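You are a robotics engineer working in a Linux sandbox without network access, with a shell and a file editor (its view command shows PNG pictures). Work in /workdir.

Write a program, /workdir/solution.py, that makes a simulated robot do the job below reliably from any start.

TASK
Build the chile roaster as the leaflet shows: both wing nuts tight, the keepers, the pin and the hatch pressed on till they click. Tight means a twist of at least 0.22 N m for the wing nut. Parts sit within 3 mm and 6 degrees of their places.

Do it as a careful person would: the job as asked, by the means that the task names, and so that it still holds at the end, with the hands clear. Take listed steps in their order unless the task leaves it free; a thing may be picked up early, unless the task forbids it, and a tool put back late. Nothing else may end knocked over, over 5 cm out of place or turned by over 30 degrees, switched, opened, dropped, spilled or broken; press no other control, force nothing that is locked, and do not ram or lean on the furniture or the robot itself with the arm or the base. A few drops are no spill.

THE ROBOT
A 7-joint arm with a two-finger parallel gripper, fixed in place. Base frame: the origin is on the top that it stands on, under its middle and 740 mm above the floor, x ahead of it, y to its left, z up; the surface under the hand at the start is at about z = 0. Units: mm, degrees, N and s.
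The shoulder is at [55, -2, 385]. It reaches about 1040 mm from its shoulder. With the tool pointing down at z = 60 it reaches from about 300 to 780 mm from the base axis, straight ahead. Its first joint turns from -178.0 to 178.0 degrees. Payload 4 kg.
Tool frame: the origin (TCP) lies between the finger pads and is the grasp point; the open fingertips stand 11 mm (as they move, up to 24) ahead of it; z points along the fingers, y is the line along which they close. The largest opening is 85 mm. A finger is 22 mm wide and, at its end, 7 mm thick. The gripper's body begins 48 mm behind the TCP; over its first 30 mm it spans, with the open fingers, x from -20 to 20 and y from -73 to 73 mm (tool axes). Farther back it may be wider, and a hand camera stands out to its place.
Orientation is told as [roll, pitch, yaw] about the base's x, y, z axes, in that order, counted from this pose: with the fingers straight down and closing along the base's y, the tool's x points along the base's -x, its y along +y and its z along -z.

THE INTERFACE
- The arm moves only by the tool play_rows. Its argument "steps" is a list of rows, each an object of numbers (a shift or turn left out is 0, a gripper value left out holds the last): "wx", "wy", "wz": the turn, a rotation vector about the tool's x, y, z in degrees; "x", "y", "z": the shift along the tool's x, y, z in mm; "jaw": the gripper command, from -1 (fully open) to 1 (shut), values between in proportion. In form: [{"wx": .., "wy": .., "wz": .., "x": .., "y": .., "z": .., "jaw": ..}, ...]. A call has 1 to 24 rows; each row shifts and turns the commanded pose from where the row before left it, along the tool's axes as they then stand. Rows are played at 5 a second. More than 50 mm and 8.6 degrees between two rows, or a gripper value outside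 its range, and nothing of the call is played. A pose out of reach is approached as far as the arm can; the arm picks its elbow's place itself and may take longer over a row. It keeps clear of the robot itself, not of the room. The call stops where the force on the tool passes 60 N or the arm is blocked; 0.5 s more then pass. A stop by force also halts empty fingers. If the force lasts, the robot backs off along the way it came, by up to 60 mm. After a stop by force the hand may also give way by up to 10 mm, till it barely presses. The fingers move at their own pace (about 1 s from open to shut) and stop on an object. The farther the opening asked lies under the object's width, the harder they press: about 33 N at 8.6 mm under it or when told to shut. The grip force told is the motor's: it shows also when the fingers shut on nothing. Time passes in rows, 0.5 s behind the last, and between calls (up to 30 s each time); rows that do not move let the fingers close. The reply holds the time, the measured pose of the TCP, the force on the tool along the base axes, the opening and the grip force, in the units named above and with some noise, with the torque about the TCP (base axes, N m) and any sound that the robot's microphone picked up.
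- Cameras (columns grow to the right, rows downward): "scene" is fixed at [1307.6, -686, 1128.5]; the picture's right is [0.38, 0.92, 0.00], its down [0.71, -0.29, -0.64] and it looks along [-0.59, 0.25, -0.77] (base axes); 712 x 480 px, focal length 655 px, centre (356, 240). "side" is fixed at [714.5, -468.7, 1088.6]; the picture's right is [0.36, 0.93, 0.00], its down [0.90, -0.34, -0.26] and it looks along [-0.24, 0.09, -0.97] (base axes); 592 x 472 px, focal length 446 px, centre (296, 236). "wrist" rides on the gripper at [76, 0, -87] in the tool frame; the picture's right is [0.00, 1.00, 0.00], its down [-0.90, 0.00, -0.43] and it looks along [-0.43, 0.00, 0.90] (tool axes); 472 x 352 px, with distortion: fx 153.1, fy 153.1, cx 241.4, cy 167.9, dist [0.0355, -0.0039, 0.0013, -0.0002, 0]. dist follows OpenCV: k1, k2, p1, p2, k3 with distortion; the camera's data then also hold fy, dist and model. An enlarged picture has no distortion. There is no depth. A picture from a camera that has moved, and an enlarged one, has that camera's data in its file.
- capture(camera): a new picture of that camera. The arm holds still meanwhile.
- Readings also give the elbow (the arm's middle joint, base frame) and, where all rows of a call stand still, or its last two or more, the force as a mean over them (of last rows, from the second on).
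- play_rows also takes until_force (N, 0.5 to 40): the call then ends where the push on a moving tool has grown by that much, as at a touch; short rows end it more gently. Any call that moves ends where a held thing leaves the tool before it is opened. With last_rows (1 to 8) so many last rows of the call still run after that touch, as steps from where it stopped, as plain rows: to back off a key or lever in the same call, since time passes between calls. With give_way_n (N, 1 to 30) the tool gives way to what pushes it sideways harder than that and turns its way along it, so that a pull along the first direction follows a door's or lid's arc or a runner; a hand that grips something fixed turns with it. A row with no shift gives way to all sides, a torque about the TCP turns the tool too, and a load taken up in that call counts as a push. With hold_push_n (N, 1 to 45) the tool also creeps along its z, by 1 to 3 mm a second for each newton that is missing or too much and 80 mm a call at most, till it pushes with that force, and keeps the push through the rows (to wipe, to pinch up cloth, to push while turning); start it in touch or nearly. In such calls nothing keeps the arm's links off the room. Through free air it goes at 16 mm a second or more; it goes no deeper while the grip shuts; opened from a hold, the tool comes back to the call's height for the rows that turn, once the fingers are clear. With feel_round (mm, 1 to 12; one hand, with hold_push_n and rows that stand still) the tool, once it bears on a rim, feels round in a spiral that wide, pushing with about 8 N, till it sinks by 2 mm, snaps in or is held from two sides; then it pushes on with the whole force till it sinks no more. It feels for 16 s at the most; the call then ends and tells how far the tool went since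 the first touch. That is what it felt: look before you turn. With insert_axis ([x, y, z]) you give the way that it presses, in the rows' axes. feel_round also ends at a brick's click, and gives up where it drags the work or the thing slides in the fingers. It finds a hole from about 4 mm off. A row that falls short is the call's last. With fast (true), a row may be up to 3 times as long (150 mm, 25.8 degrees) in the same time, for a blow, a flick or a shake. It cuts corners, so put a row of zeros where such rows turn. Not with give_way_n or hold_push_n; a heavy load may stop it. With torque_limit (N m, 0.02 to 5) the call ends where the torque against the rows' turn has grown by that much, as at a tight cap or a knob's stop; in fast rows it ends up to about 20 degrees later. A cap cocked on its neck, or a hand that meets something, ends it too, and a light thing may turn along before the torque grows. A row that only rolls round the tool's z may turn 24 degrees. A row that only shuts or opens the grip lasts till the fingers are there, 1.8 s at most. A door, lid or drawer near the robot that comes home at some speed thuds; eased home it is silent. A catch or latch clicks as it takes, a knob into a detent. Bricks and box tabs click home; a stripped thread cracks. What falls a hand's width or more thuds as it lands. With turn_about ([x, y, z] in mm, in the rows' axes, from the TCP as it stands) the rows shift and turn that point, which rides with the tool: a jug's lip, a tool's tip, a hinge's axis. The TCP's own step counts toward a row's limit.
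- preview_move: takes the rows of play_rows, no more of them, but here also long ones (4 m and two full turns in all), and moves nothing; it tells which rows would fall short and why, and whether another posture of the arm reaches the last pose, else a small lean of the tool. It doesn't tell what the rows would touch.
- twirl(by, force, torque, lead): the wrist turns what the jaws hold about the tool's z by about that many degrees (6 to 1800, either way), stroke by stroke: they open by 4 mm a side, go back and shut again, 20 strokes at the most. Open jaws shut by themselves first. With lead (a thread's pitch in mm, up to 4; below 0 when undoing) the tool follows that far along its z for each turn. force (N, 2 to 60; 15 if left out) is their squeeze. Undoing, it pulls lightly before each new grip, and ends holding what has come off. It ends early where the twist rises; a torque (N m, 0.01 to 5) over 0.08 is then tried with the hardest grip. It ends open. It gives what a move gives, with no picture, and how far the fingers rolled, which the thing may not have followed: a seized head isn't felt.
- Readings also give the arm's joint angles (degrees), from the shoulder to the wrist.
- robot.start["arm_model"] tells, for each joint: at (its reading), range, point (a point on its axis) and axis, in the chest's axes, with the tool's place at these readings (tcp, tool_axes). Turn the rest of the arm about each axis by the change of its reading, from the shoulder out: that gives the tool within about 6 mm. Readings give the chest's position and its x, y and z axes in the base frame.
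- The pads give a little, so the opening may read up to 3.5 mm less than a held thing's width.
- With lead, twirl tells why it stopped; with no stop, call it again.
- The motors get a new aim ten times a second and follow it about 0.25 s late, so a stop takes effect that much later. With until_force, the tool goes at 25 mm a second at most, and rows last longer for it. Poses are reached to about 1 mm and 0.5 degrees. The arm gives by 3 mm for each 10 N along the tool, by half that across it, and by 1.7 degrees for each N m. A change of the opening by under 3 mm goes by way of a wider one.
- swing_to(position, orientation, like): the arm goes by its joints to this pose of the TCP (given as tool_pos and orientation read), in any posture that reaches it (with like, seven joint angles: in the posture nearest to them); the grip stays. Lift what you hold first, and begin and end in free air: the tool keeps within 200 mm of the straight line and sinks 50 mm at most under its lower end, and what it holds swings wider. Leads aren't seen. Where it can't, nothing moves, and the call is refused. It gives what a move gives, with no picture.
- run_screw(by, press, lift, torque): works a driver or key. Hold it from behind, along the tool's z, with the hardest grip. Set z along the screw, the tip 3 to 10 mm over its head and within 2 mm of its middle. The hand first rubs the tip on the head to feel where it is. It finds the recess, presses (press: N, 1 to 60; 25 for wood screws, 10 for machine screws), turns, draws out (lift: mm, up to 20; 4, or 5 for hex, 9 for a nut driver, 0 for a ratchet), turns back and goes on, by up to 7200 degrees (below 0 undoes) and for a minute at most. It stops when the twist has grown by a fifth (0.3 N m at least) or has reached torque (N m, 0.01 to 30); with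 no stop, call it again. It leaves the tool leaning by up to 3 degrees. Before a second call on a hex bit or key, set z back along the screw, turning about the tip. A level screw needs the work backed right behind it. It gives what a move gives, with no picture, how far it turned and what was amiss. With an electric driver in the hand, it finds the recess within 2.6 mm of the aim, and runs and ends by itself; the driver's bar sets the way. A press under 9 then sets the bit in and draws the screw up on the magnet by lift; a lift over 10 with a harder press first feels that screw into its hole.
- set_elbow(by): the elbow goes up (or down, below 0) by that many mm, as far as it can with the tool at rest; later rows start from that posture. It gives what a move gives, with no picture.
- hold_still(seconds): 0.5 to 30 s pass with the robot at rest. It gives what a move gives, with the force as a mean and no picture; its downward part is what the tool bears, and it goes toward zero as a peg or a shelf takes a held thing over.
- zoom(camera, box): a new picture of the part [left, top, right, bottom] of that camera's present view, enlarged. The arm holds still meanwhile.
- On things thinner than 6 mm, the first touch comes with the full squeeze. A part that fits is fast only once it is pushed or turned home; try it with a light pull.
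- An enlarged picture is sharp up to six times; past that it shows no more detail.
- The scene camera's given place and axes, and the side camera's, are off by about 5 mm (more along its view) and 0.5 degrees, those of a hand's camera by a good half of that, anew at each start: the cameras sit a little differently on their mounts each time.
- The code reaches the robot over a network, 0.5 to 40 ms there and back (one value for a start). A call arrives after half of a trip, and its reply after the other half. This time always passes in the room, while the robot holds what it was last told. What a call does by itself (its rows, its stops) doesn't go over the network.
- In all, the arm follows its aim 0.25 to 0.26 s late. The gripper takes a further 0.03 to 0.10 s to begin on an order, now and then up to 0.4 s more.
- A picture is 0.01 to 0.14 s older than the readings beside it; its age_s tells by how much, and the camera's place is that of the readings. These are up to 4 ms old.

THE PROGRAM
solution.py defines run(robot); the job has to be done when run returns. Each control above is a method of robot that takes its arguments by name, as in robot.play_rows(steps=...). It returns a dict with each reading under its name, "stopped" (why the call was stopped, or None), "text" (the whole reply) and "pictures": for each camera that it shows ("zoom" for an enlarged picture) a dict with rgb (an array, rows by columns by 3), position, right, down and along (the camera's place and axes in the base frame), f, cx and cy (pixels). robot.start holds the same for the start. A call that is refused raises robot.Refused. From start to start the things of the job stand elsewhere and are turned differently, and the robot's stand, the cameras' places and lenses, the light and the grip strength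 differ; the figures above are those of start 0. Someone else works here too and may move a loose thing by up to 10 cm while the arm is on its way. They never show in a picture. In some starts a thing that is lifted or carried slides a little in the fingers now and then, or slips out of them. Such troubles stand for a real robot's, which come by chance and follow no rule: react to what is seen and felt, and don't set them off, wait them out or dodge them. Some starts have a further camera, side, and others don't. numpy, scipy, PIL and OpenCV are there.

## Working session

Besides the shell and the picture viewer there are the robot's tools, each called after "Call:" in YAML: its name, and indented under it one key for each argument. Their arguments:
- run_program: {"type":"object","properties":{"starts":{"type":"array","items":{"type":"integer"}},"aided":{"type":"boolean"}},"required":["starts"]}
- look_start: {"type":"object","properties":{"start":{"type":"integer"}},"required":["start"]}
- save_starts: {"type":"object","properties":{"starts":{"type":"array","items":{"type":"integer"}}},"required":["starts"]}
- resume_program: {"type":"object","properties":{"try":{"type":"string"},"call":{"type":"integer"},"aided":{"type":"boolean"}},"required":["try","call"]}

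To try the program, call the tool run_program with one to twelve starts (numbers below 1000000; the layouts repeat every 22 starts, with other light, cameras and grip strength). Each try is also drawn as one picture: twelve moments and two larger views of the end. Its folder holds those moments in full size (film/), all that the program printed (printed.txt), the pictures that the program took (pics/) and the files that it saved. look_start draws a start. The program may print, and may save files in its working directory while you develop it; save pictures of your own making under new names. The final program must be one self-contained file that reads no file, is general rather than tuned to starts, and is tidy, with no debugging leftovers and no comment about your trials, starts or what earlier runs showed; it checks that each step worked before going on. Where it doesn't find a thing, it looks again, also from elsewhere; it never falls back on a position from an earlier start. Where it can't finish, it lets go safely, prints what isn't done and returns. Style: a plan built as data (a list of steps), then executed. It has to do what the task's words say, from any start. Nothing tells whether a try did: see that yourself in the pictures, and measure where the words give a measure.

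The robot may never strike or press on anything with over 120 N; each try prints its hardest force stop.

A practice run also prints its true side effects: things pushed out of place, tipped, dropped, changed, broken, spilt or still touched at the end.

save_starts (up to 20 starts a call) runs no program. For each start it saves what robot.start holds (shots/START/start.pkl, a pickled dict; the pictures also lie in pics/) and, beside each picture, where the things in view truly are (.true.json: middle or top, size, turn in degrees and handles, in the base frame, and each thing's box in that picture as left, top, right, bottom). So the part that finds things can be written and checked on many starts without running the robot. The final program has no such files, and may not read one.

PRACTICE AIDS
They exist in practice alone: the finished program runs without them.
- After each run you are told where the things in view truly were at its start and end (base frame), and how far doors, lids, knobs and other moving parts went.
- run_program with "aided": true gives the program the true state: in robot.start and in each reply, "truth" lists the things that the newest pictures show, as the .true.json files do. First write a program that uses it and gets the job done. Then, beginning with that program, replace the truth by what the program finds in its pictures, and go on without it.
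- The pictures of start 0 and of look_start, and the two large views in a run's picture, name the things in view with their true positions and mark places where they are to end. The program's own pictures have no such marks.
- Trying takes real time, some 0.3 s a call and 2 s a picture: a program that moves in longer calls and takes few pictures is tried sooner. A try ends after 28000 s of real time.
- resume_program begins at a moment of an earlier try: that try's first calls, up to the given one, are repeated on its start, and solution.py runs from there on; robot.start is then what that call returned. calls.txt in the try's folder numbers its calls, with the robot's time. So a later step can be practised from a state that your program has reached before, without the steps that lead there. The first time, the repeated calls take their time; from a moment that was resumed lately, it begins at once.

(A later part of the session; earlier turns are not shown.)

```bash
cd /workdir && cat src/a_geometry.py src/b_models.py src/d_arm.py
```

```text
import collections
import contextlib
import functools
import heapq
import itertools
import re
from dataclasses import dataclass, field, replace

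import cv2
import numpy as np
from scipy.spatial import ConvexHull
from scipy.spatial.transform import Rotation

cv2.setNumThreads(1)

# ----------------------------------------------------------------------------
# Frames: a pose is a 4 x 4 matrix; lengths are in mm and angles in degrees.
# ----------------------------------------------------------------------------

X, Y, Z = np.eye(3)
ORIGIN = np.eye(4)


def shift(*p):
    T = ORIGIN.copy()
    T[:3, 3] = np.ravel(p)
    return T


def turn(axis, angle=1.0):
    T = ORIGIN.copy()
    T[:3, :3] = cv2.Rodrigues(np.radians(np.asarray(axis, float) * angle))[0]
    return T


def turn_about(point, axis, angle=1.0):
    return shift(point) @ turn(axis, angle) @ shift(-np.asarray(point, float))


def inverse(T):
    U = ORIGIN.copy()
    U[:3, :3] = T[:3, :3].T
    U[:3, 3] = -T[:3, :3].T @ T[:3, 3]
    return U


def apply(T, points):
    return np.asarray(points, float) @ T[:3, :3].T + T[:3, 3]


def rotvec(T):
    return Rotation.from_matrix(T[:3, :3]).as_rotvec(degrees=True)


def norm(v):
    return np.sqrt(np.einsum("...i,...i", v, v))


def cross(a, b):
    (ax, ay, az), (bx, by, bz) = np.transpose(a), np.transpose(b)
    return np.array([ay * bz - az * by, az * bx - ax * bz, ax * by - ay * bx]).T


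def unit(v):
    return v / np.maximum(norm(v), 1e-9)[..., None]


def angle_between(a, b):
    return np.degrees(np.arccos(np.clip(np.dot(unit(a), unit(b)), -1, 1)))


def wrap(angle):
    return (angle + 180) % 360 - 180


def frame(y, z, origin=(0, 0, 0)):
    """The pose with this z axis and, as nearly as can be, this y axis."""
    T, z = shift(origin), unit(np.asarray(z, float))
    x = unit(cross(y, z))
    T[:3, :3] = np.array([x, cross(z, x), z]).T
    return T


def placed(T, position):
    """The pose T, moved without turning to the given position."""
    return shift(np.asarray(position, float) - T[:3, 3]) @ T


def blend(A, B, t):
    """The pose a share t of the way from A to B."""
    return placed(A @ turn(rotvec(inverse(A) @ B), t), (1 - t) * A[:3, 3] + t * B[:3, 3])


def apart(A, B):
    """The distance and the angle between two poses."""
    return norm(A[:3, 3] - B[:3, 3]), norm(rotvec(inverse(A) @ B))


def evenly(items, count):
    return items[np.linspace(0, len(items) - 1, count).astype(int)]


def thinned(poses, angle):
    """The fewest of these poses after the first that lie no more than this angle apart."""
    kept = [poses[0]]
    for pose, following in zip(poses[1:], poses[2:]):
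        if apart(kept[-1], following)[1] > angle:
            kept.append(pose)
    return [*kept[1:], poses[-1]]


# ----------------------------------------------------------------------------
# Shapes: unions of convex pieces, with the edges that a camera can see.
# ----------------------------------------------------------------------------


def box(x, y, z):
    return np.array(list(itertools.product(x, y, z)), float)


def prism(outline, axis, span):
    """A convex outline drawn out along the axis with this index."""
    return np.array([np.insert(np.array(p, float), axis, h) for h in span for p in outline])


def circle(radius, centre=(0, 0), n=16):
    a = (np.arange(n) + 0.5) * 2 * np.pi / n
    return np.c_[np.cos(a), np.sin(a)] * radius + centre


def lathe(profile, axis, centre=(0, 0), n=16):
    """A turned piece from (place along the axis, radius) pairs."""
    return np.vstack([prism(circle(r, centre, n), axis, [h]) for h, r in profile])


def rounded(half_x, half_y, radius):
    ring = circle(radius, n=24)
    return ring + np.sign(ring) * (half_x - radius, half_y - radius)


def mirrored(outline):
    return [(-a, b) for a, b in outline]


class Shape:
    """pieces: (material, corners) pairs; marks: (closed line, normal of its face) pairs."""

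    def __init__(self, pieces, marks=(), step=2.5):
        self.pieces = pieces
        self.corners = np.vstack([corners for _, corners in pieces])
        self.low, self.high = self.corners.min(0), self.corners.max(0)
        self.middle, self.radius = (self.low + self.high) / 2, norm(self.high - self.low) / 2
        self.marks, self.step = marks, step
        self.hulls = [ConvexHull(corners) for _, corners in pieces]
        planes = [np.unique(hull.equations.round(4) + 0.0, axis=0) for hull in self.hulls]
        self.planes = np.vstack(planes).astype(np.float32)
        self.first = np.cumsum([0] + [len(p) for p in planes[:-1]])

    def distance(self, points):
        """A lower bound of each point's distance from the shape, negative inside."""
        height = self.planes[:, :3] @ points.T.astype(np.float32) + self.planes[:, 3:]
        return np.maximum.reduceat(height, self.first).min(0)

    def hides(self, points, eye, slack=0.25):
        """Whether the shape lies between each point and the eye."""
        here = self.planes[:, :3] @ points.T.astype(np.float32) + self.planes[:, 3:] + slack
        there = self.planes[:, :3] @ eye.astype(np.float32)[:, None] + self.planes[:, 3:] + slack
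        t = here / np.where(here == there, 1e-9, here - there)
        enter = np.where(here > 0, np.where(there > 0, 2, t), 0)
        leave = np.where((here <= 0) & (there > 0), t, 1)
        return (np.maximum.reduceat(enter, self.first) < np.minimum.reduceat(leave, self.first)).any(0)

    def edges(self):
        """Samples along all edges: point, direction, both face normals, whether sharp, and whether a fine detail."""
        lines = []
        for hull in self.hulls:
            sharp_from = 25 if len(hull.points) < 24 else 60
            for face, others in enumerate(hull.neighbors):
                for k, other in enumerate(others):
                    n1, n2 = hull.equations[[face, other], :3]
                    if other > face and n1 @ n2 < 0.9995:
                        a, b = hull.points[np.delete(hull.simplices[face], k)]
                        lines.append((a, b, n1, n2, angle_between(n1, n2) > sharp_from, False))
        for line, normal in self.marks:
            fine = np.ptp(line, axis=0).max() < self.radius / 5
            lines += [(a, b, normal, normal, True, fine) for a, b in zip(line, np.roll(line, 1, 0))]
        a, b, n1, n2, sharp, fine = map(np.array, zip(*lines))
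        count = np.maximum(1, norm(b - a) // self.step).astype(int)
        i = np.repeat(np.arange(len(a)), count)
        t = np.concatenate([(np.arange(n) + 0.5) / n for n in count])[:, None]
        P, D, n1, n2, sharp = a[i] + t * (b - a)[i], unit(b - a)[i], n1[i], n2[i], sharp[i]
        is_mark = (n1 == n2).all(1)
        side = cross(D, n1)
        inside = sum(self.distance(P + u * n1 + v * side) < 0 for u, v in circle(0.4, n=12))
        seam = (inside == 6) & (np.sum(n1 * n2, 1) < 0.9) | (inside > 10)
        keep = is_mark | ~seam
        return P[keep], D[keep], n1[keep], n2[keep], sharp[keep], fine[i][keep]

    def facing(self, eye):
        """The numbers of the edge samples that face the eye, and which of all samples are on a rim."""
        P, D, n1, n2, sharp, _ = self.edges
        front1, front2 = np.sum((eye - P) * n1, 1) > 0, np.sum((eye - P) * n2, 1) > 0
        i = np.flatnonzero((front1 != front2) | (sharp & front1))
        return i[norm(cross(D[i], unit(P[i] - eye))) > 0.25], front1 != front2

    def skin(self):
        """Samples over the outer faces: point, normal and material."""
        rng, parts = np.random.default_rng(0), []
        cell = max(self.step, np.sqrt(sum(hull.area for hull in self.hulls) / 900))
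        for (material, _), hull in zip(self.pieces, self.hulls):
            corners = hull.points[hull.simplices]
            area = norm(cross(corners[:, 1] - corners[:, 0], corners[:, 2] - corners[:, 0]))
            i = rng.choice(len(area), int(hull.area / cell ** 2) + 4, p=area / area.sum())
            P = np.einsum("nk,nkd->nd", rng.dirichlet((1, 1, 1), len(i)), corners[i])
            parts.append((P, hull.equations[i, :3], np.full(len(i), material)))
        P, N, material = (np.concatenate(column) for column in zip(*parts))
        keep = self.distance(P + 0.3 * N) > 0
        return P[keep], N[keep], material[keep]

    def cloud(self):
        """Points on corners and edges, where a first touch comes."""
        points = np.vstack([self.corners, self.edges[0]])
        return points[np.unique(points // (1.5 * self.step), axis=0, return_index=True)[1]]


def gap(one, pose, other, other_pose, within):
    """The distance between two placed shapes, if it is under within."""
    least, relative = within, inverse(other_pose) @ pose
    for a, b, T in ((one, other, relative), (other, one, inverse(relative))):
        points = T[:3, :3] @ a.cloud.T + T[:3, 3:]
        near = np.abs(points - b.middle[:, None]) < (b.high - b.middle + within)[:, None]
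        near = near[0] & near[1] & near[2]
        if near.any():
            least = min(least, b.distance(points[:, near].T).min())
    return least


# ----------------------------------------------------------------------------
# The parts of the kit, what stands near them, and the robot's own outline.
# ----------------------------------------------------------------------------

PLATE_TOP = 14.0     # upper face of the base
STUD_X = 126.0       # studs, from the middle of the base
STUD_TOP = 31.5
FOOT_TOP = 19.0      # upper face of an upright's foot on the base
FORK_X = 93.0
FORK_TOP = 126.0
KEEPER_Z = 120.0     # lower face of a keeper on its fork
AXLE_Z = 110.0
HUB_X = 105.0        # inner face of the crank's hub on the axle
HOLE_X = 129.2       # the pin's hole in the axle
AXLE_END = 139.0


def flat(outline, height):
    return prism(outline, 2, [height]), Z


def make_base():
    pieces = [("dark", prism(rounded(155, 70, 15), 2, (10.2, PLATE_TOP)))]
    for s in (-1, 1):
        pieces.append(("steel", lathe([(14, 2.9), (30.5, 2.9), (STUD_TOP, 2.1)], 2, (s * STUD_X, 0), 12)))
        pieces.append(("steel", lathe([(14, 2.9), (35.8, 2.9), (38.2, 2.1)], 2, (s * 64, 0), 12)))
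        for t in (-1, 1):
            pieces.append(("steel", lathe([(14, 2.4), (19, 2.4), (22.3, 1.6)], 2, (s * 110, t * 30), 12)))
    return Shape(pieces, [flat(rounded(52.1, 18.1, 12.6), PLATE_TOP)], 4)


def make_upright():
    """Origin: under the stud's hole. The foot points along x."""
    plate = (-35.9, -30.1)
    leg = [(45, 4.8), (16.9, 87.3), (0, 87.3), (0, 82.8), (32.9, 4.8)]
    prong = [(16.9, 87.3), (16.9, 112), (8.3, 112), (4.7, 104), (4.7, 87.3)]
    pieces = [box((-35.9, 20), (-45, 45), (0, 4.8)), box(plate, (-35, 35), (4.8, 17.5)), box(plate, (-16.9, 16.9), (74, 92))]
    pieces += [prism(outline, 0, plate) for outline in (leg, mirrored(leg), prong, mirrored(prong))]
    holes = [flat(circle(r, centre), 4.8) for r, centre in ((3.6, (0, 0)), (3, (-16, 30)), (3, (-16, -30)))]
    return Shape([("red", piece) for piece in pieces], holes)


def make_nut():
    wing = [(6.6, 3), (11.7, 4.1), (17.8, 12), (17.9, 20.5), (16.8, 22), (12, 22), (6.1, 12.3)]
    pieces = [lathe([(0, 7.6), (12.2, 6.4)], 2, n=20)] + [prism(w, 1, (-1.6, 1.6)) for w in (wing, mirrored(wing))]
    bore = [flat(circle(3.4), 12.2), (prism(circle(3.4), 2, [0]), -Z)]
    return Shape([("steel", piece) for piece in pieces], bore, 1.2)


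def make_spreader():
    pieces = [box((-74.9, 74.9), (-26.9, 26.9), (13.9, 16))]
    pieces += [box((-74.9, 74.9), (s * 26.9, s * 24.8), (0, 13.9)) for s in (-1, 1)]
    holes = [circle(3.9, (s * 64, 0), 8) for s in (-1, 1)]
    holes += [circle(3, (12 * i, 14 * j), 8) for i in range(-4, 5) for j in (-1, 0, 1)]
    marks = [flat(hole, 16) for hole in holes] + [(prism(hole, 2, [13.9]), -Z) for hole in holes]
    return Shape([("tan", piece) for piece in pieces], marks, 3)


def make_drum():
    """Origin: the middle of the cage. The square end of the axle points along x."""
    hexagon = [(52.7 * np.cos(a), 52.7 * np.sin(a)) for a in np.radians(np.arange(0, 360, 60))]
    square = np.vstack([box((103, 135), (-4.1, 4.1), (-4.1, 4.1)), box([AXLE_END], (-3, 3), (-3, 3))])
    pieces = [("mesh", prism(hexagon, 0, (-65, 65))), ("steel", square)]
    for s in (-1, 1):
        pieces.append(("steel", lathe([(s * 65, 7.9), (s * 88.7, 7.9)], 0)))
        pieces.append(("steel", lathe([(s * 88.7, 3.9), (s * 103.5, 3.9)], 0)))
    opening = [(-52.4, -19.1), (52.4, -19.1), (52.4, 19.1), (-52.4, 19.1)]
    return Shape(pieces, [flat(opening, 45.7), flat(circle(2.2, (HOLE_X, 0), 12), 4.1)], 3)


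def make_crank():
    """Origin: the hub's inner face. The handle points along x and the arm hangs along -z."""
    bore = [(-5, -5), (5, -5), (5, 5), (-5, 5)]
    handle = [(14.8, 5.8), (22.2, 9.2), (59.2, 9.2), (64, 8.3), (65.5, 6.3)]
    return Shape([("dark", lathe([(0, 10.1), (1, 11.1), (14, 11.1), (15, 10.1)], 0, n=20)),
                  ("dark", box((9.9, 14.8), (-6.8, 6.8), (-56.7, -8))),
                  ("wood", lathe(handle, 0, (0, -50), 20))],
                 [(prism(bore, 0, [0]), -X), (prism(bore, 0, [15]), X)], 2)


def make_pin():
    """Origin: the tip. The head is up."""
    return Shape([("steel", lathe([(0, 1.1), (1.5, 1.7), (14, 1.7)], 2, n=12)),
                  ("gold", lathe([(14, 4.8), (15, 4.8), (17, 3.4)], 2)),
                  ("gold", lathe([(17, 3.4), (22.5, 3.4)], 2)),
                  ("gold", lathe([(22.5, 3.4), (26.2, 6.9), (35.7, 6.9), (37.2, 6)], 2, n=20))], step=1.2)


def make_hatch():
    return Shape([("steel", box((-57.9, 57.9), (-23.7, 23.7), (6.8, 8.3))),
                  ("steel", box((-51, 51), (-18, 18), (0, 6.8))),
                  ("dark", lathe([(8.3, 4.9), (14, 4.9)], 2)),
                  ("wood", lathe([(14, 7), (16.2, 10), (28.2, 10), (30.1, 8.5)], 2, n=20))])


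def make_holder():
    pieces = [box((-35, 35), (-45, 45), (0, 11)), box((-34.7, -21.2), (8.2, 31.8), (11, 92)),
              lathe([(-21.2, 4.2), (13.8, 4.2)], 0, (20, 80)), box((6.2, 23.8), (-38.9, -21.2), (11, 28)),
              box((22.5, 34.9), (8.4, 31.6), (11, 19.3))]
    return Shape([("wood", piece) for piece in pieces], [flat(circle(2.2, (15, -30), 12), 28)])


def make_leaflet():
    """Origin: the middle of the lower edge. The printed side faces -y."""
    lean = shift(0, 0, 2) @ turn(X, 60)
    panels = [(-200 + 101 * i, 8 + 87.5 * j) for i in range(4) for j in (1, 2)] + [(-200, 8)]
    frames = [[(x, y), (x + 101, y), (x + 101, y + 87.5), (x, y + 87.5)] for x, y in panels]
    frames.append([(-99, 8), (204, 8), (204, 95.5), (-99, 95.5)])
    marks = [(apply(lean, prism(np.array(frame) - (2, 0), 2, [0])), lean[:3, 2]) for frame in frames]
    return Shape([("paper", apply(lean, box((-210, 210), (0, 300), (-3, 0))))], marks, 8)


def tip_reach(width):
    """How far the fingertips stand ahead of the TCP at this opening."""
    return -33.3 + np.sqrt(57.4 ** 2 - (width / 2 - 5.7) ** 2)


@functools.lru_cache(64)
def make_hand(width, whole=True):
    """The gripper in the tool frame at this opening; whole adds the wrist and the cameras."""
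    y, z = width / 2, tip_reach(width)
    swing = np.arctan2(36.8, 44.0) - np.arctan2(y - 5.7, z + 33.3) - 0.12
    knuckle = (30.6 + 31.7 * np.cos(swing), -83.5 + 31.7 * np.sin(swing))
    inner, outer = (y + 7.5, z - 44.5), (y + 25.5, z - 51)

    def link(a, b, half):
        return np.vstack([circle(6.3, a, 8), circle(6.3, b, 8)]), half

    finger = [([(y, z), (y + 7, z), (y + 7, z - 37.5), (y, z - 37.5)], 11),
              ([(y + 7, z - 4), (y + 12, z - 7), (y + 14.5, z - 39), (y + 7, z - 39)], 7.5),
              link(inner, outer, 13.5), link((13.2, -77.5), inner, 19.5),
              link(knuckle, outer, 13.5), link((30.6, -83.5), knuckle, 10)]
    pieces = [prism(side, 0, (-half, half)) for outline, half in finger for side in (outline, mirrored(outline))]
    pieces.append(prism([(20, -63), (44, -86), (38, -104), *mirrored([(20, -63), (44, -86), (38, -104)])], 0, (-20, 20)))
    if whole:
        pieces += [lathe([(-100, 38), (-140, 39), (-310, 44)], 2, n=12), box((62, 96), (-14, 14), (-114, -81)),
                   box((30, 74), (-46, 46), (-190, -140)), box((-53, -30), (-15, 15), (-124, -83))]
    return Shape([("dark", piece) for piece in pieces], step=4)


SHAPES = {
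    "base": make_base(), "upright": make_upright(), "nut": make_nut(), "spreader": make_spreader(),
    "drum": make_drum(), "keeper": Shape([("gold", box((-7.6, 7.6), (-21.7, 21.7), (0, 17)))], step=1.5),
    "crank": make_crank(), "pin": make_pin(), "hatch": make_hatch(), "holder": make_holder(),
    "leaflet": make_leaflet(),
    "stand": Shape([("dark", box((-86, 123), (-131, 210), (70, 101))), ("steel", lathe([(0, 105), (70, 105)], 2)),
                    ("dark", lathe([(101, 44), (120, 44)], 2, (-53, 170))),
                    ("dark", lathe([(120, 26), (900, 26)], 2, (-53, 170))),
                    ("steel", lathe([(101, 48), (430, 48)], 2, (60, 0)))], step=8),
}


# ----------------------------------------------------------------------------
# The arm: its postures, and the robot's controls told in poses.
# ----------------------------------------------------------------------------

SHOULDER = np.array([60.0, 0.0, 385.0])
UPPER_ARM, FOREARM, WRIST = 420.8, 314.4, 309.5
DOWN = np.diag([-1.0, 1.0, -1.0, 1.0])
LINKS = [Shape([("steel", lathe([(start, 52), (length + 40, 52)], 2, n=8))], step=20)
         for start, length in ((0, UPPER_ARM), (-40, FOREARM))]
MAST_AZIMUTH = 84    # the upper arm keeps to this side of the mast on the stand


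class Setback(Exception):
    """Something didn't go as planned; the step may be tried again."""


def link_poses(q):
    """The poses of the upper arm, the forearm and the tool at these joint angles."""
    upper = shift(SHOULDER) @ turn(Z, q[0]) @ turn(Y, q[1])
    fore = upper @ shift(0, 0, UPPER_ARM) @ turn(Z, -q[2]) @ turn(Y, q[3])
    wrist = fore @ shift(0, 0, FOREARM) @ turn(Z, -q[4]) @ turn(Y, q[5])
    return upper, fore, wrist @ turn(Z, 180 - q[6]) @ shift(0, 0, WRIST)


def flipped(q):
    """The other posture of the wrist that gives the same pose."""
    return np.r_[q[:4], wrap(q[4] + 180), -q[5], wrap(q[6] + 180)]


def akin(q, like):
    """Of the two postures of the wrist, the one nearer to this."""
    return q if like is None else min(q, flipped(q), key=lambda option: norm(option - like))


def posture(tool):
    """Joint angles that reach this pose with the elbow as high as the mast allows, or None."""
    reach = apply(tool, (0, 0, -WRIST)) - SHOULDER
    span, line = norm(reach), unit(reach)
    if not 255 < span < 724 or norm(reach[:2]) < 200:
        return None
    along = (UPPER_ARM ** 2 - FOREARM ** 2 + span ** 2) / (2 * span)
    up = np.sqrt(UPPER_ARM ** 2 - along ** 2) * unit(Z - line * line[2])
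    for swivel in range(0, 61, 6):
        elbow = along * line + apply(turn(line, swivel), up)
        q1, q2 = np.degrees(np.arctan2(elbow[1], elbow[0])), angle_between(elbow, Z)
        if q1 < MAST_AZIMUTH:
            break
    else:
        return None
    upper = turn(Z, q1) @ turn(Y, q2)
    fore = (reach - elbow) @ upper[:3, :3]
    q3, q4 = np.degrees(np.arctan2(-fore[1], fore[0])), angle_between(fore, Z)
    M = inverse(upper @ turn(Z, -q3) @ turn(Y, q4)) @ tool
    q5, q6 = -np.degrees(np.arctan2(M[1, 2], M[0, 2])), angle_between(M[:3, 2], Z)
    q7 = -np.degrees(np.arctan2(-M[2, 1], M[2, 0]))
    q = np.array([q1, q2, q3, q4, q5, q6, q7])
    q = flipped(q) if abs(q5) > 110 else q
    return q if abs(q[5]) < 112 and abs(q[6]) < 166 else None


def roll(q):
    """How far the hand is rolled from the forearm."""
    return q[6] + q[4] * np.cos(np.radians(q[5]))


def jaw_for(width):
    return float(np.clip(1 - width / 42.5, -1, 1))


class Arm:
    """pose is the measured pose of the tool and aim the commanded one; sounds lists the catches heard to take or give."""

    def __init__(self, robot):
        self.robot, self.sounds = robot, []
        self.take(robot.start)

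    @property
    def is_empty(self):
        """Whether the fingers have shut on nothing."""
        return self.width < 1.5

    def take(self, reply, aim=None):
        self.reply, self.stopped = reply, reply["stopped"]
        self.pose = shift(reply["tool_pos"])
        self.pose[:3, :3] = Rotation.from_euler("xyz", reply["orientation"], degrees=True).as_matrix() @ DOWN[:3, :3]
        self.aim = self.pose if aim is None or self.stopped else aim
        self.joints, self.width = np.array(reply["joint angles"]), reply["width"]
        self.force = np.array(reply.get("mean force", reply["ft_force"]), float)
        self.torque = np.array(reply["wrist_torque"])
        self.sounds += re.findall("snap|click|pop", " ".join(re.findall("(?m)^heard:.*", reply["text"])))
        for line in re.findall("(?m)^heard:.*", reply["text"]): note("HEARD", line)

    def follow(self, poses, rest=0, widths=(), **options):
        """Plays one row to each pose, the first ones with these openings; returns whether none was stopped."""
        poses, rows = [self.aim, *poses] + [poses[-1]] * rest, []
        for before, after in zip(poses, poses[1:]):
            step = inverse(before) @ after
            rows.append(dict(zip(("x", "y", "z", "wx", "wy", "wz"), np.r_[step[:3, 3], rotvec(step)].round(4).tolist())))
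        for row, width in zip(rows, widths):
            row["jaw"] = jaw_for(width)
        for first in range(0, len(rows), 24):
            self.take(self.robot.play_rows(steps=rows[first:first + 24], **options), poses[:first + 25][-1])
            if self.stopped:
                return False
        return True

    def line(self, goal, stride=35.0, rest=0, **options):
        distance, angle = apart(self.aim, goal)
        count = int(max(distance / stride, angle / 8.2)) + 1
        return self.follow([blend(self.aim, goal, (i + 1) / count) for i in range(count)], rest, **options)

    def move(self, goal, stride=35.0, rest=0, **options):
        """A straight move that is expected to meet nothing."""
        if not self.line(goal, stride, rest, **options):
            raise Setback(f"a move was stopped ({self.stopped})")

    def swing(self, goal, like):
        orientation = Rotation.from_matrix((goal @ DOWN)[:3, :3]).as_euler("xyz", degrees=True)
        try:
            self.take(self.robot.swing_to(position=goal[:3, 3].tolist(), orientation=orientation.tolist(),
                                          like=like.tolist()), goal)
        except self.robot.Refused:
            return False
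        if self.stopped:
            raise Setback(f"a swing was stopped ({self.stopped})")
        return True

    def open(self, width):
        self.take(self.robot.play_rows(steps=[{"jaw": jaw_for(width)}]), self.aim)

    def shut(self):
        self.open(0)

    def press(self, way, force, rows=5, **options):
        """Pushes along way with this force."""
        axis = (way @ self.aim[:3, :3]).tolist()
        self.take(self.robot.play_rows(steps=[{"z": 0}] * rows, hold_push_n=force, insert_axis=axis, **options))

    def links(self):
        return list(zip(LINKS, link_poses(self.joints)))
```

```bash
cd /workdir && cat src/e_cell.py src/f_grips.py
```

```text
# ----------------------------------------------------------------------------
# The work cell: where things are, what is free, and how the hand gets about.
# ----------------------------------------------------------------------------

ALL_CLEAR = 135      # nothing of the kit stands this high on the table
OPEN = 32            # the hand swings only when it is this far from everything
LATTICE = 20.0       # the step of the search for a way out of a tight place


@dataclass(eq=False)
class Thing:
    """host is what it is fitted to, if anything."""
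    kind: str
    pose: np.ndarray
    host: object = None

    @property
    def shape(self):
        return SHAPES[self.kind]

    @property
    def middle(self):
        return apply(self.pose, self.shape.middle)

    @property
    def corners(self):
        return apply(self.pose, self.shape.corners)

    @property
    def lies_flat(self):
        """Whether it is in one of its usual rests on the table."""
        rests = FIRM_RESTS[self.kind] + OTHER_RESTS[self.kind]
        return any(norm(rest[2, :3] - self.pose[2, :3]) < 0.03 and abs(rest[2, 3] - self.pose[2, 3]) < 1.5 for rest in rests)


def lowest(shapes):
    return min(apply(pose, shape.corners)[:, 2].min() for shape, pose in shapes)


def hand_at(width, whole=True):
    return make_hand(int(np.clip(round(width), 0, 85)), whole)


class Cell:
    """held is the thing in the fingers and in_hand its pose in the tool frame."""

    def __init__(self, robot):
        self.robot, self.arm = robot, Arm(robot)
        self.things = [Thing("stand", np.eye(4))]
        self.held, self.in_hand, self.table = None, None, None

    def every(self, kind):
        return [thing for thing in self.things if thing.kind == kind]

    def one(self, kind):
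        return self.every(kind)[0]

    def scenery(self, *but):
        return [(thing.shape, thing.pose) for thing in self.things if thing not in but]

    def move(self, thing, pose):
        """Notes a new pose of a thing, and so of all that is fitted to it."""
        for other in self.things:
            if other.host is thing:
                self.move(other, pose @ inverse(thing.pose) @ other.pose)
        thing.pose = pose

    def moving(self, tool):
        """The shapes that go along with the tool."""
        shapes = [(hand_at(self.arm.width), tool)]
        return shapes + [(self.held.shape, tool @ self.in_hand)] if self.held else shapes

    def room(self, shapes, within, skip=()):
        """How near these shapes come to anything on the table, if nearer than within."""
        things = [thing for thing in self.things if thing is not self.held and thing not in skip]
        middles, radii = np.array([thing.middle for thing in things]), [thing.shape.radius for thing in things]
        for shape, pose in shapes:
            for i in np.flatnonzero(shape.distance(apply(inverse(pose), middles)) - radii < within):
                within = gap(shape, pose, things[i].shape, things[i].pose, within)
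                if within <= 0:
                    return within
        return within

    def note_table(self):
        """Notes what is known to be table top: all between the things that stand on it."""
        points = [thing.middle for thing in self.things]
        points += [corner for kind in ("base", "leaflet") for corner in self.one(kind).corners if corner[2] < 15]
        self.table = ConvexHull(np.array(points)[:, :2]).equations

    def spot_costs(self, thing, spots, margin=12):
        """How cramped, how near the table's edge and how hard to reach each of these places is for the thing."""
        inside = -(spots @ self.table[:, :2].T + self.table[:, 2]).max(1)
        points = np.c_[spots, np.full(len(spots), 12)]
        room = np.min([other.shape.distance(apply(inverse(other.pose), points)) for other in self.things if other is not thing], 0)
        cost = np.maximum(0, 70 + thing.shape.radius - room) / 25 + np.maximum(0, 60 - inside) / 25
        cost += ((norm(spots - SHOULDER[:2]) - 500) / 170) ** 2
        return np.where((inside > margin) & (room > (thing.shape.high - thing.shape.low).min() / 2 + 10), cost, np.inf)

    def free_spots(self, thing, count=4):
        """The best places to put the thing down, well apart, each with its cost."""
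        grid = np.mgrid[-200:800:20, -700:700:20].reshape(2, -1).T
        cost, spots = self.spot_costs(thing, grid), []
        while len(spots) < count and cost.min() < np.inf:
            spots.append((cost.min(), grid[cost.argmin()]))
            cost[norm(grid - spots[-1][1]) < 100] = np.inf
        return spots

    def behind(self, points):
        """How far the points reach into the unseen room behind the leaflet."""
        depths = apply(inverse(self.one("leaflet").pose), [SHOULDER, *points])[:, 1]
        return depths[1:].max() - max(depths[0] + 60, 110)

    def arm_is_free(self, q, allowance=0.0):
        fore = link_poses(q)[1]
        return self.behind([fore[:3, 3]]) < allowance and lowest([(LINKS[1], fore)]) > 20 and self.room([(LINKS[1], fore)], 12) >= 12

    def can_reach(self, tool):
        q = posture(tool)
        return q is not None and self.arm_is_free(q) and self.behind(apply(tool, [(0, 0, 0), (0, 0, -WRIST)])) < 0

    def line_is_free(self, start, goal):
        """Whether a straight move keeps clear; at its ends it may be as near to things as they are."""
        distance, angle = apart(start, goal)
        ends = [self.room(self.moving(end), 12) for end in (start, goal)]
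        near = np.array([2, 4, 6.5]) / max(distance, 14)
        for t in [*near[:3 * (ends[0] < 12)], *np.linspace(0, 1, int(distance / 9 + angle / 8) + 3)[1:-1]]:
            margin = min(12, ends[0] + 0.05 * t * distance, ends[1] + 0.05 * (1 - t) * distance) - 1
            margin = max(margin, 0.1) if min(ends) > 0.1 else margin
            shapes = self.moving(blend(start, goal, t))
            if self.room(shapes, 12) < margin or lowest(shapes) < -1:
                return False
        return True

    def way_out(self, tool, level):
        """Poses that lead in straight moves from this one into the open, with all over this level; None if there are none."""
        floor, start = lowest(self.moving(tool)), self.room(self.moving(tool), OPEN)
        least, order, seen = min(2.5, max(start - 0.5, min(start, 0.1))), itertools.count(), set()
        queue = [(0, 0, 0, (0, 0, 0), [], False)]
        while queue and len(seen) < 250:
            *_, cost, node, path, in_reach = heapq.heappop(queue)
            pose = shift(LATTICE * np.array(node)) @ tool
            if node in seen or in_reach and not self.can_reach(pose):
                continue
            room = self.room(self.moving(pose), OPEN)
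            if path and (room < least or not self.line_is_free(path[-1], pose)):
                continue
            seen.add(node)
            path, in_reach = [*path, pose], self.can_reach(pose)
            if room >= OPEN and floor + LATTICE * node[2] >= level and (in_reach or not any(node)):
                return self.straightened(path)
            for step in itertools.product((-1, 0, 1), (-1, 0, 1), (0, 1)):
                after, spent = tuple(np.add(node, step)), cost + norm(np.array(step, float)) * (1 + max(0, 10 - room) / 5)
                rest = max(0, (level - floor) / LATTICE - after[2]) + (OPEN - room) / LATTICE
                heapq.heappush(queue, (spent + 2 * rest, next(order), spent, after, path, in_reach))
        return None

    def straightened(self, path):
        """The path without the corners that can be cut."""
        for i in range(len(path) - 1, 1, -1):
            if self.line_is_free(path[0], path[i]) and all(self.can_reach(blend(path[0], path[i], t)) for t in (0.3, 0.6)):
                return [path[0], *self.straightened(path[i:])]
        return [path[0], *self.straightened(path[1:])] if len(path) > 2 else path

    def swing_is_free(self, first, last):
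        allowance = max(0.0, self.behind([link_poses(first)[1][:3, 3]]) + 10)
        for q in np.linspace(first, last, int(np.abs(last - first).max() / 3) + 2):
            shapes = self.moving(link_poses(q)[2])
            if lowest(shapes) < 30 or self.room(shapes, OPEN) < OPEN - 8 or not self.arm_is_free(q, allowance):
                return False
        return True

    def wrist_follows(self, goal):
        """Whether a straight move leads smoothly to the goal's own posture."""
        q, path = self.arm.joints, [posture(blend(self.arm.pose, goal, t)) for t in (0.25, 0.5, 0.75, 1)]
        for step in path:
            if step is None or abs(roll(akin(step, q)) - roll(q)) > 75:
                return False
            q = akin(step, q)
        return q is path[-1] and abs(self.arm.joints[2]) < 40

    def travel(self, goal, rest=2):
        """Takes the tool to the goal: straight if that is near and free, else up, across and down."""
        arm = self.arm
        distance, angle = apart(arm.pose, goal)
        if distance < 170 and angle < 125 and self.wrist_follows(goal) and self.line_is_free(arm.pose, goal):
            return arm.move(goal, rest=rest)
        for level in range(ALL_CLEAR if distance > 150 else 55, 440, 40):
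            out, into = self.way_out(arm.pose, level), self.way_out(goal, level)
            if not out or not into or posture(goal) is None:
                break
            for pose in out[1:]:
                arm.move(pose, 30, rest=1)
            last = akin(posture(into[-1]), posture(goal))
            note("  way", level, len(out), len(into), arm.joints.round(), last.round())
            if self.swing_is_free(arm.joints, last):
                self.swing(last)
                for pose in into[-2:0:-1]:
                    arm.move(pose, 20, rest=1)
                return arm.move(goal, rest=rest)
        raise Setback("there is no free way for the arm")

    def swing(self, last):
        """Goes by the joints to this posture, in stages, and by straight moves where the robot won't swing."""
        arm = self.arm
        stages = np.linspace(arm.joints, last, int(abs(last[0] - arm.joints[0]) / 50) + 2)
        for first, q in zip(stages, stages[1:]):
            if not arm.swing(link_poses(q)[2], q):
                for step in np.linspace(first, q, int(np.abs(q - first).max() / 25) + 2)[1:]:
                    arm.move(link_poses(step)[2])


# ----------------------------------------------------------------------------
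# How parts rest and are gripped, and the search for grips that lead a part to its place.
# ----------------------------------------------------------------------------

STAND_OFF = 70.0     # the hand comes in along its fingers from this far
REGRIP_COST = 12.0


def resting(kind, down):
    """The pose over the origin of a part that lies on the face of its hull nearest to this direction."""
    shape = SHAPES[kind]
    faces = ConvexHull(shape.corners).equations[:, :3]
    down = faces[np.argmax(faces @ unit(np.array(down, float)))] if np.count_nonzero(down) > 1 else down
    pose = turn(unit(cross(down, -Z) + 1e-6 * X), angle_between(down, -Z)) @ shift(-shape.middle)
    return shift(0, 0, -lowest([(shape, pose)])) @ pose


def make_rests():
    """For each part, the firm poses that it may be put down in, and others that it may be found in."""
    faces = {
        "upright": ([-Z, -X, (0, 0.97, 0.25), (0, -0.97, 0.25)], [(0.9, 0, 0.45)]),
        "nut": ([-Z], [(0.3, 0.95, 0.1), (-0.3, 0.95, 0.1), Y, Z]),
        "spreader": ([-Z, Z, Y], []),
        "drum": ([-Z, Z, *((0, s * 0.87, t * 0.5) for s in (-1, 1) for t in (-1, 1))], []),
        "keeper": ([-Z, Z, X], [Y]),
        "crank": ([(0.02, 1, -0.04), (0.02, -1, -0.04), (-0.98, 0, -0.2)], [-Z, -X]),
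        "pin": ([X, Z], [-Z]),
        "hatch": ([-Z], [(0, 0.8, 0.6), (0.4, 0, 0.9)]),
    }
    firm, other = ({kind: [resting(kind, down) for down in groups[i]] for kind, groups in faces.items()} for i in (0, 1))
    standing = ("base", "holder", "leaflet")
    return firm | {kind: [ORIGIN] for kind in standing}, other | {kind: [] for kind in standing}


FIRM_RESTS, OTHER_RESTS = make_rests()


@dataclass(eq=False)
class Grip:
    """pose: the tool in the part's frame. Only a grip that is exact serves to fit the part."""
    pose: np.ndarray
    width: float
    spare: float
    cost: float
    exact: bool


def grips(centre, across, toward, width, depths, leans=range(-165, 181, 15), sides=(0,), spare=(22, 10), cost=0.0, exact=True):
    """Grips that close along across, with the fingertips each of the depths past the centre."""
    for sign, lean, side, (i, depth), (j, extra) in itertools.product((1, -1), leans, sides, enumerate(depths), enumerate(spare)):
        pose = frame(sign * across, apply(turn(across, lean), toward), centre) @ shift(side, 0, depth - tip_reach(width))
        yield Grip(pose, width, min(extra, 85 - width), cost + 0.6 * i + 0.8 * j + abs(side) / 8, exact)


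def round_grips(centre, axis, width, depths, **options):
    """The grips across a round piece, from all sides."""
    first = cross(axis, Y)
    return [grip for angle in range(0, 180, 30) for grip in grips(centre, apply(turn(axis, angle), first), -axis, width, depths, **options)]


def make_grips():
    edgewise = (0, -7, 7)
    return {
        "upright": [*grips((-33, 0, 85), X, -Z, 5.8, (14,), spare=(30, 14)),
                    *grips((-33, 0, 100), Y, -Z, 33.8, (10, 1), cost=2, exact=False),
                    *grips((6, 0, 2.4), Z, -X, 4.8, (12,), range(-60, 61, 15), exact=False),
                    *(grip for s in (-1, 1) for grip in grips((-2, s * 30, 2.4), Z, -s * Y, 4.8, (10,), range(-90, 91, 15), exact=False))],
        "nut": [*grips((0, 0, 8), Y, -Z, 14, (5, 1, -3), range(-60, 61, 15)),
                *grips((0, 0, 16), X, -Z, 35.6, (10, 4), sides=edgewise, cost=0.5)],
        "spreader": [grip for x in (0, -16, 16) for grip in grips((x, 0, 9), Y, -Z, 53.8, (6, 2, -2), cost=abs(x) / 30)]
        + [grip for x in (-52, 52) for grip in grips((x, 0, 9), Y, -Z, 53.8, (6, 2, -2), range(-45, 46, 15), cost=1, exact=False)]
        + [grip for s in (-1, 1) for grip in grips((0, s * 16, 8), Z, -s * Y, 16, (6,), range(-60, 61, 15), exact=False)],
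        "drum": [grip for s in (-1, 1) for grip in grips((s * 58.7, 0, 45.7), X, -Z, 12.6, (26, 16), range(-20, 21, 10), spare=(20, 10))]
        + [grip for s in (-1, 1) for grip in round_grips((s * 78, 0, 0), X, 15.8, (9,), leans=(-90, 90), cost=3, exact=False)],
        "keeper": [*grips((0, 0, 10), Y, -Z, 43.8, (7, 3), sides=edgewise),
                   *grips((0, 0, 10), X, -Z, 15.2, (7, 3), sides=edgewise, cost=0.5),
                   *grips((0, 0, 8.5), Z, X, 17, (5,), exact=False)],
        "crank": [*round_grips((12, 0, 0), X, 22.2, (8, 4), leans=(-90, -75, -60, -45, 45, 60, 75, 90)),
                  *round_grips((38, 0, -50), X, 18.4, (7, 3, -0.5), leans=range(-105, 106, 15), cost=1),
                  *grips((7.5, 0, 0), X, -Z, 15, (8, 4), range(-105, 106, 15), cost=1, exact=False),
                  *round_grips((54, 0, -50), X, 18.4, (10, 5), leans=range(-60, 61, 15), cost=1.5)],
        "pin": [*round_grips((0, 0, 31), Z, 14, (7, 3.5), sides=edgewise), *round_grips((0, 0, 28.5), Z, 14, (5,), cost=1),
                *round_grips((0, 0, 28.5), Z, 14, (5,), leans=(-135, -120, 120, 135), sides=(-6.5, 6.5), exact=False)],
        "hatch": round_grips((0, 0, 22), Z, 20, (10, 6, 2), leans=range(-75, 76, 15))
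        + [*grips((0, 0, 7), Y, -Z, 47.4, (5,), sides=(0, -20, 20), cost=2, exact=False)],
    }


GRIPS = make_grips()


@functools.cache
def suits(kind, grip):
    """Whether the shut hand keeps off the rest of the part; the drum is hollow."""
    return kind == "drum" and grip.exact or gap(hand_at(grip.width + 1), grip.pose, SHAPES[kind], ORIGIN, 1) > -0.2


@dataclass(eq=False)
class Station:
    """A part's place in its host's frame, the direction that it comes in along, and how far it goes in.

    The part may be let go as much as slack short of its place.
    """
    host: Thing
    place: np.ndarray
    along: np.ndarray = field(default_factory=lambda: -Z)
    stroke: float = 25.0
    cost: float = 0.0
    slack: float = 0.0

    @property
    def pose(self):
        return self.host.pose @ self.place

    @property
    def way(self):
        return self.host.pose[:3, :3] @ self.along

    @property
    def release(self):
        return replace(self, place=shift(-self.slack * self.along) @ self.place)


def awkwardness(cell, thing, station, grip, least=1.4):
    """How tight or strained it is to hold the thing at the station with this grip; None if under least mm are left."""
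    tool = station.pose @ grip.pose
    shut, opened = hand_at(grip.width + 1), hand_at(grip.width + grip.spare)
    if lowest([(shut, tool), (opened, tool)]) < least:
        return None
    back, lifted = tool @ shift(0, 0, -STAND_OFF), shift(-station.way * (station.stroke + 15)) @ tool
    postures = [posture(pose) for pose in (tool, back, lifted)]
    if any(q is None or abs(q[6] - postures[0][6]) > 70 for q in postures):
        return None
    shapes = [(opened, tool + t * (back - tool)) for t in (0, 0.2, 0.4, 0.7, 1)]
    shapes += [(shut, tool + t * (lifted - tool)) for t in np.linspace(0, 1, int(station.stroke / 10) + 3)]
    room = cell.room(shapes, 10, [thing])
    if room < least or not all(cell.arm_is_free(q) for q in postures[:2]):
        return None
    q = postures[0]
    return (10 - room) ** 2 / 25 + max(0, abs(q[6]) - 135) / 25 + max(0, 28 - q[3]) / 20 + abs(q[2]) / 50


def can_grip(cell, thing, pose):
    """Whether an easy grip would take the thing at this pose."""
    station = Station(cell.one("stand"), pose, stroke=6)
    easy = [grip for grip in GRIPS[thing.kind] if grip.cost < 1.5 and grip.pose[:3, 2] @ pose[2, :3] < -0.7]
    return any(suits(thing.kind, grip) and awkwardness(cell, thing, station, grip) is not None for grip in easy)


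def find_route(cell, thing, start, stops, goals):
    """The easiest way from start to one of the goals: its cost, its first grip and the station that this leads to.

    The search runs over grips and stations in turn; what a link really costs is worked out when its turn comes.
    """
    family = GRIPS[thing.kind]
    fingers, own = np.array([grip.pose[:3, 2] for grip in family]), np.array([grip.cost for grip in family])
    order, queue, done = itertools.count(), [], set()

    @functools.cache
    def leaning(station):
        lean = np.degrees(np.arccos(np.clip(-fingers @ station.pose[2, :3], -1, 1)))
        return np.where(lean < (92 if station in goals else 66), (lean / 32) ** 2 + station.cost, np.inf)

    def links(node, cost):
        """The links that lead on from a station or a grip's number, the most promising first."""
        if isinstance(node, Station):
            costs = cost + leaning(node) + own
            for i in np.argsort(costs + to_goal):
                yield costs[i] + to_goal[i], costs[i], i, node, i
        else:
            for group, extra in ((goals * family[node].exact, 0), (stops, REGRIP_COST)):
                for station in sorted(group, key=lambda station: leaning(station)[node]):
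                    if leaning(station)[node] < np.inf:
                        yield (cost + extra + leaning(station)[node],) * 2 + (station, station.release, node)

    def offer(source, path):
        link = next(source, None)
        if link is not None and link[0] < 4 * REGRIP_COST:
            heapq.heappush(queue, (link[0], next(order), *link[1:], path, source))

    to_goal = np.min([leaning(goal) for goal in goals], 0) + [0 if grip.exact else np.inf for grip in family]
    to_goal = np.minimum(to_goal, REGRIP_COST)
    offer(links(start, 0.0), ())
    done.add(start)
    best = (np.inf,)
    for tries in itertools.count():
        if not queue or queue[0][0] > best[0] - tries / 120:
            break
        total, _, cost, node, station, i, path, source = heapq.heappop(queue)
        if source is not None:
            offer(source, path)
            extra = awkwardness(cell, thing, station, family[i]) if node not in done and suits(thing.kind, family[i]) else None
            if extra is not None and node in goals:
                best = min(best, (cost + extra, next(order), family[path[0]], (*path, node)[1]))
            elif extra is not None:
                heapq.heappush(queue, (total + extra, next(order), cost + extra, node, station, i, path, None))
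        elif node not in done:
            done.add(node)
            offer(links(node, cost), (*path, node))
    if best[0] == np.inf:
        raise Setback(f"no grip leads the {thing.kind} to its place")
    return best[0], *best[2:]
```

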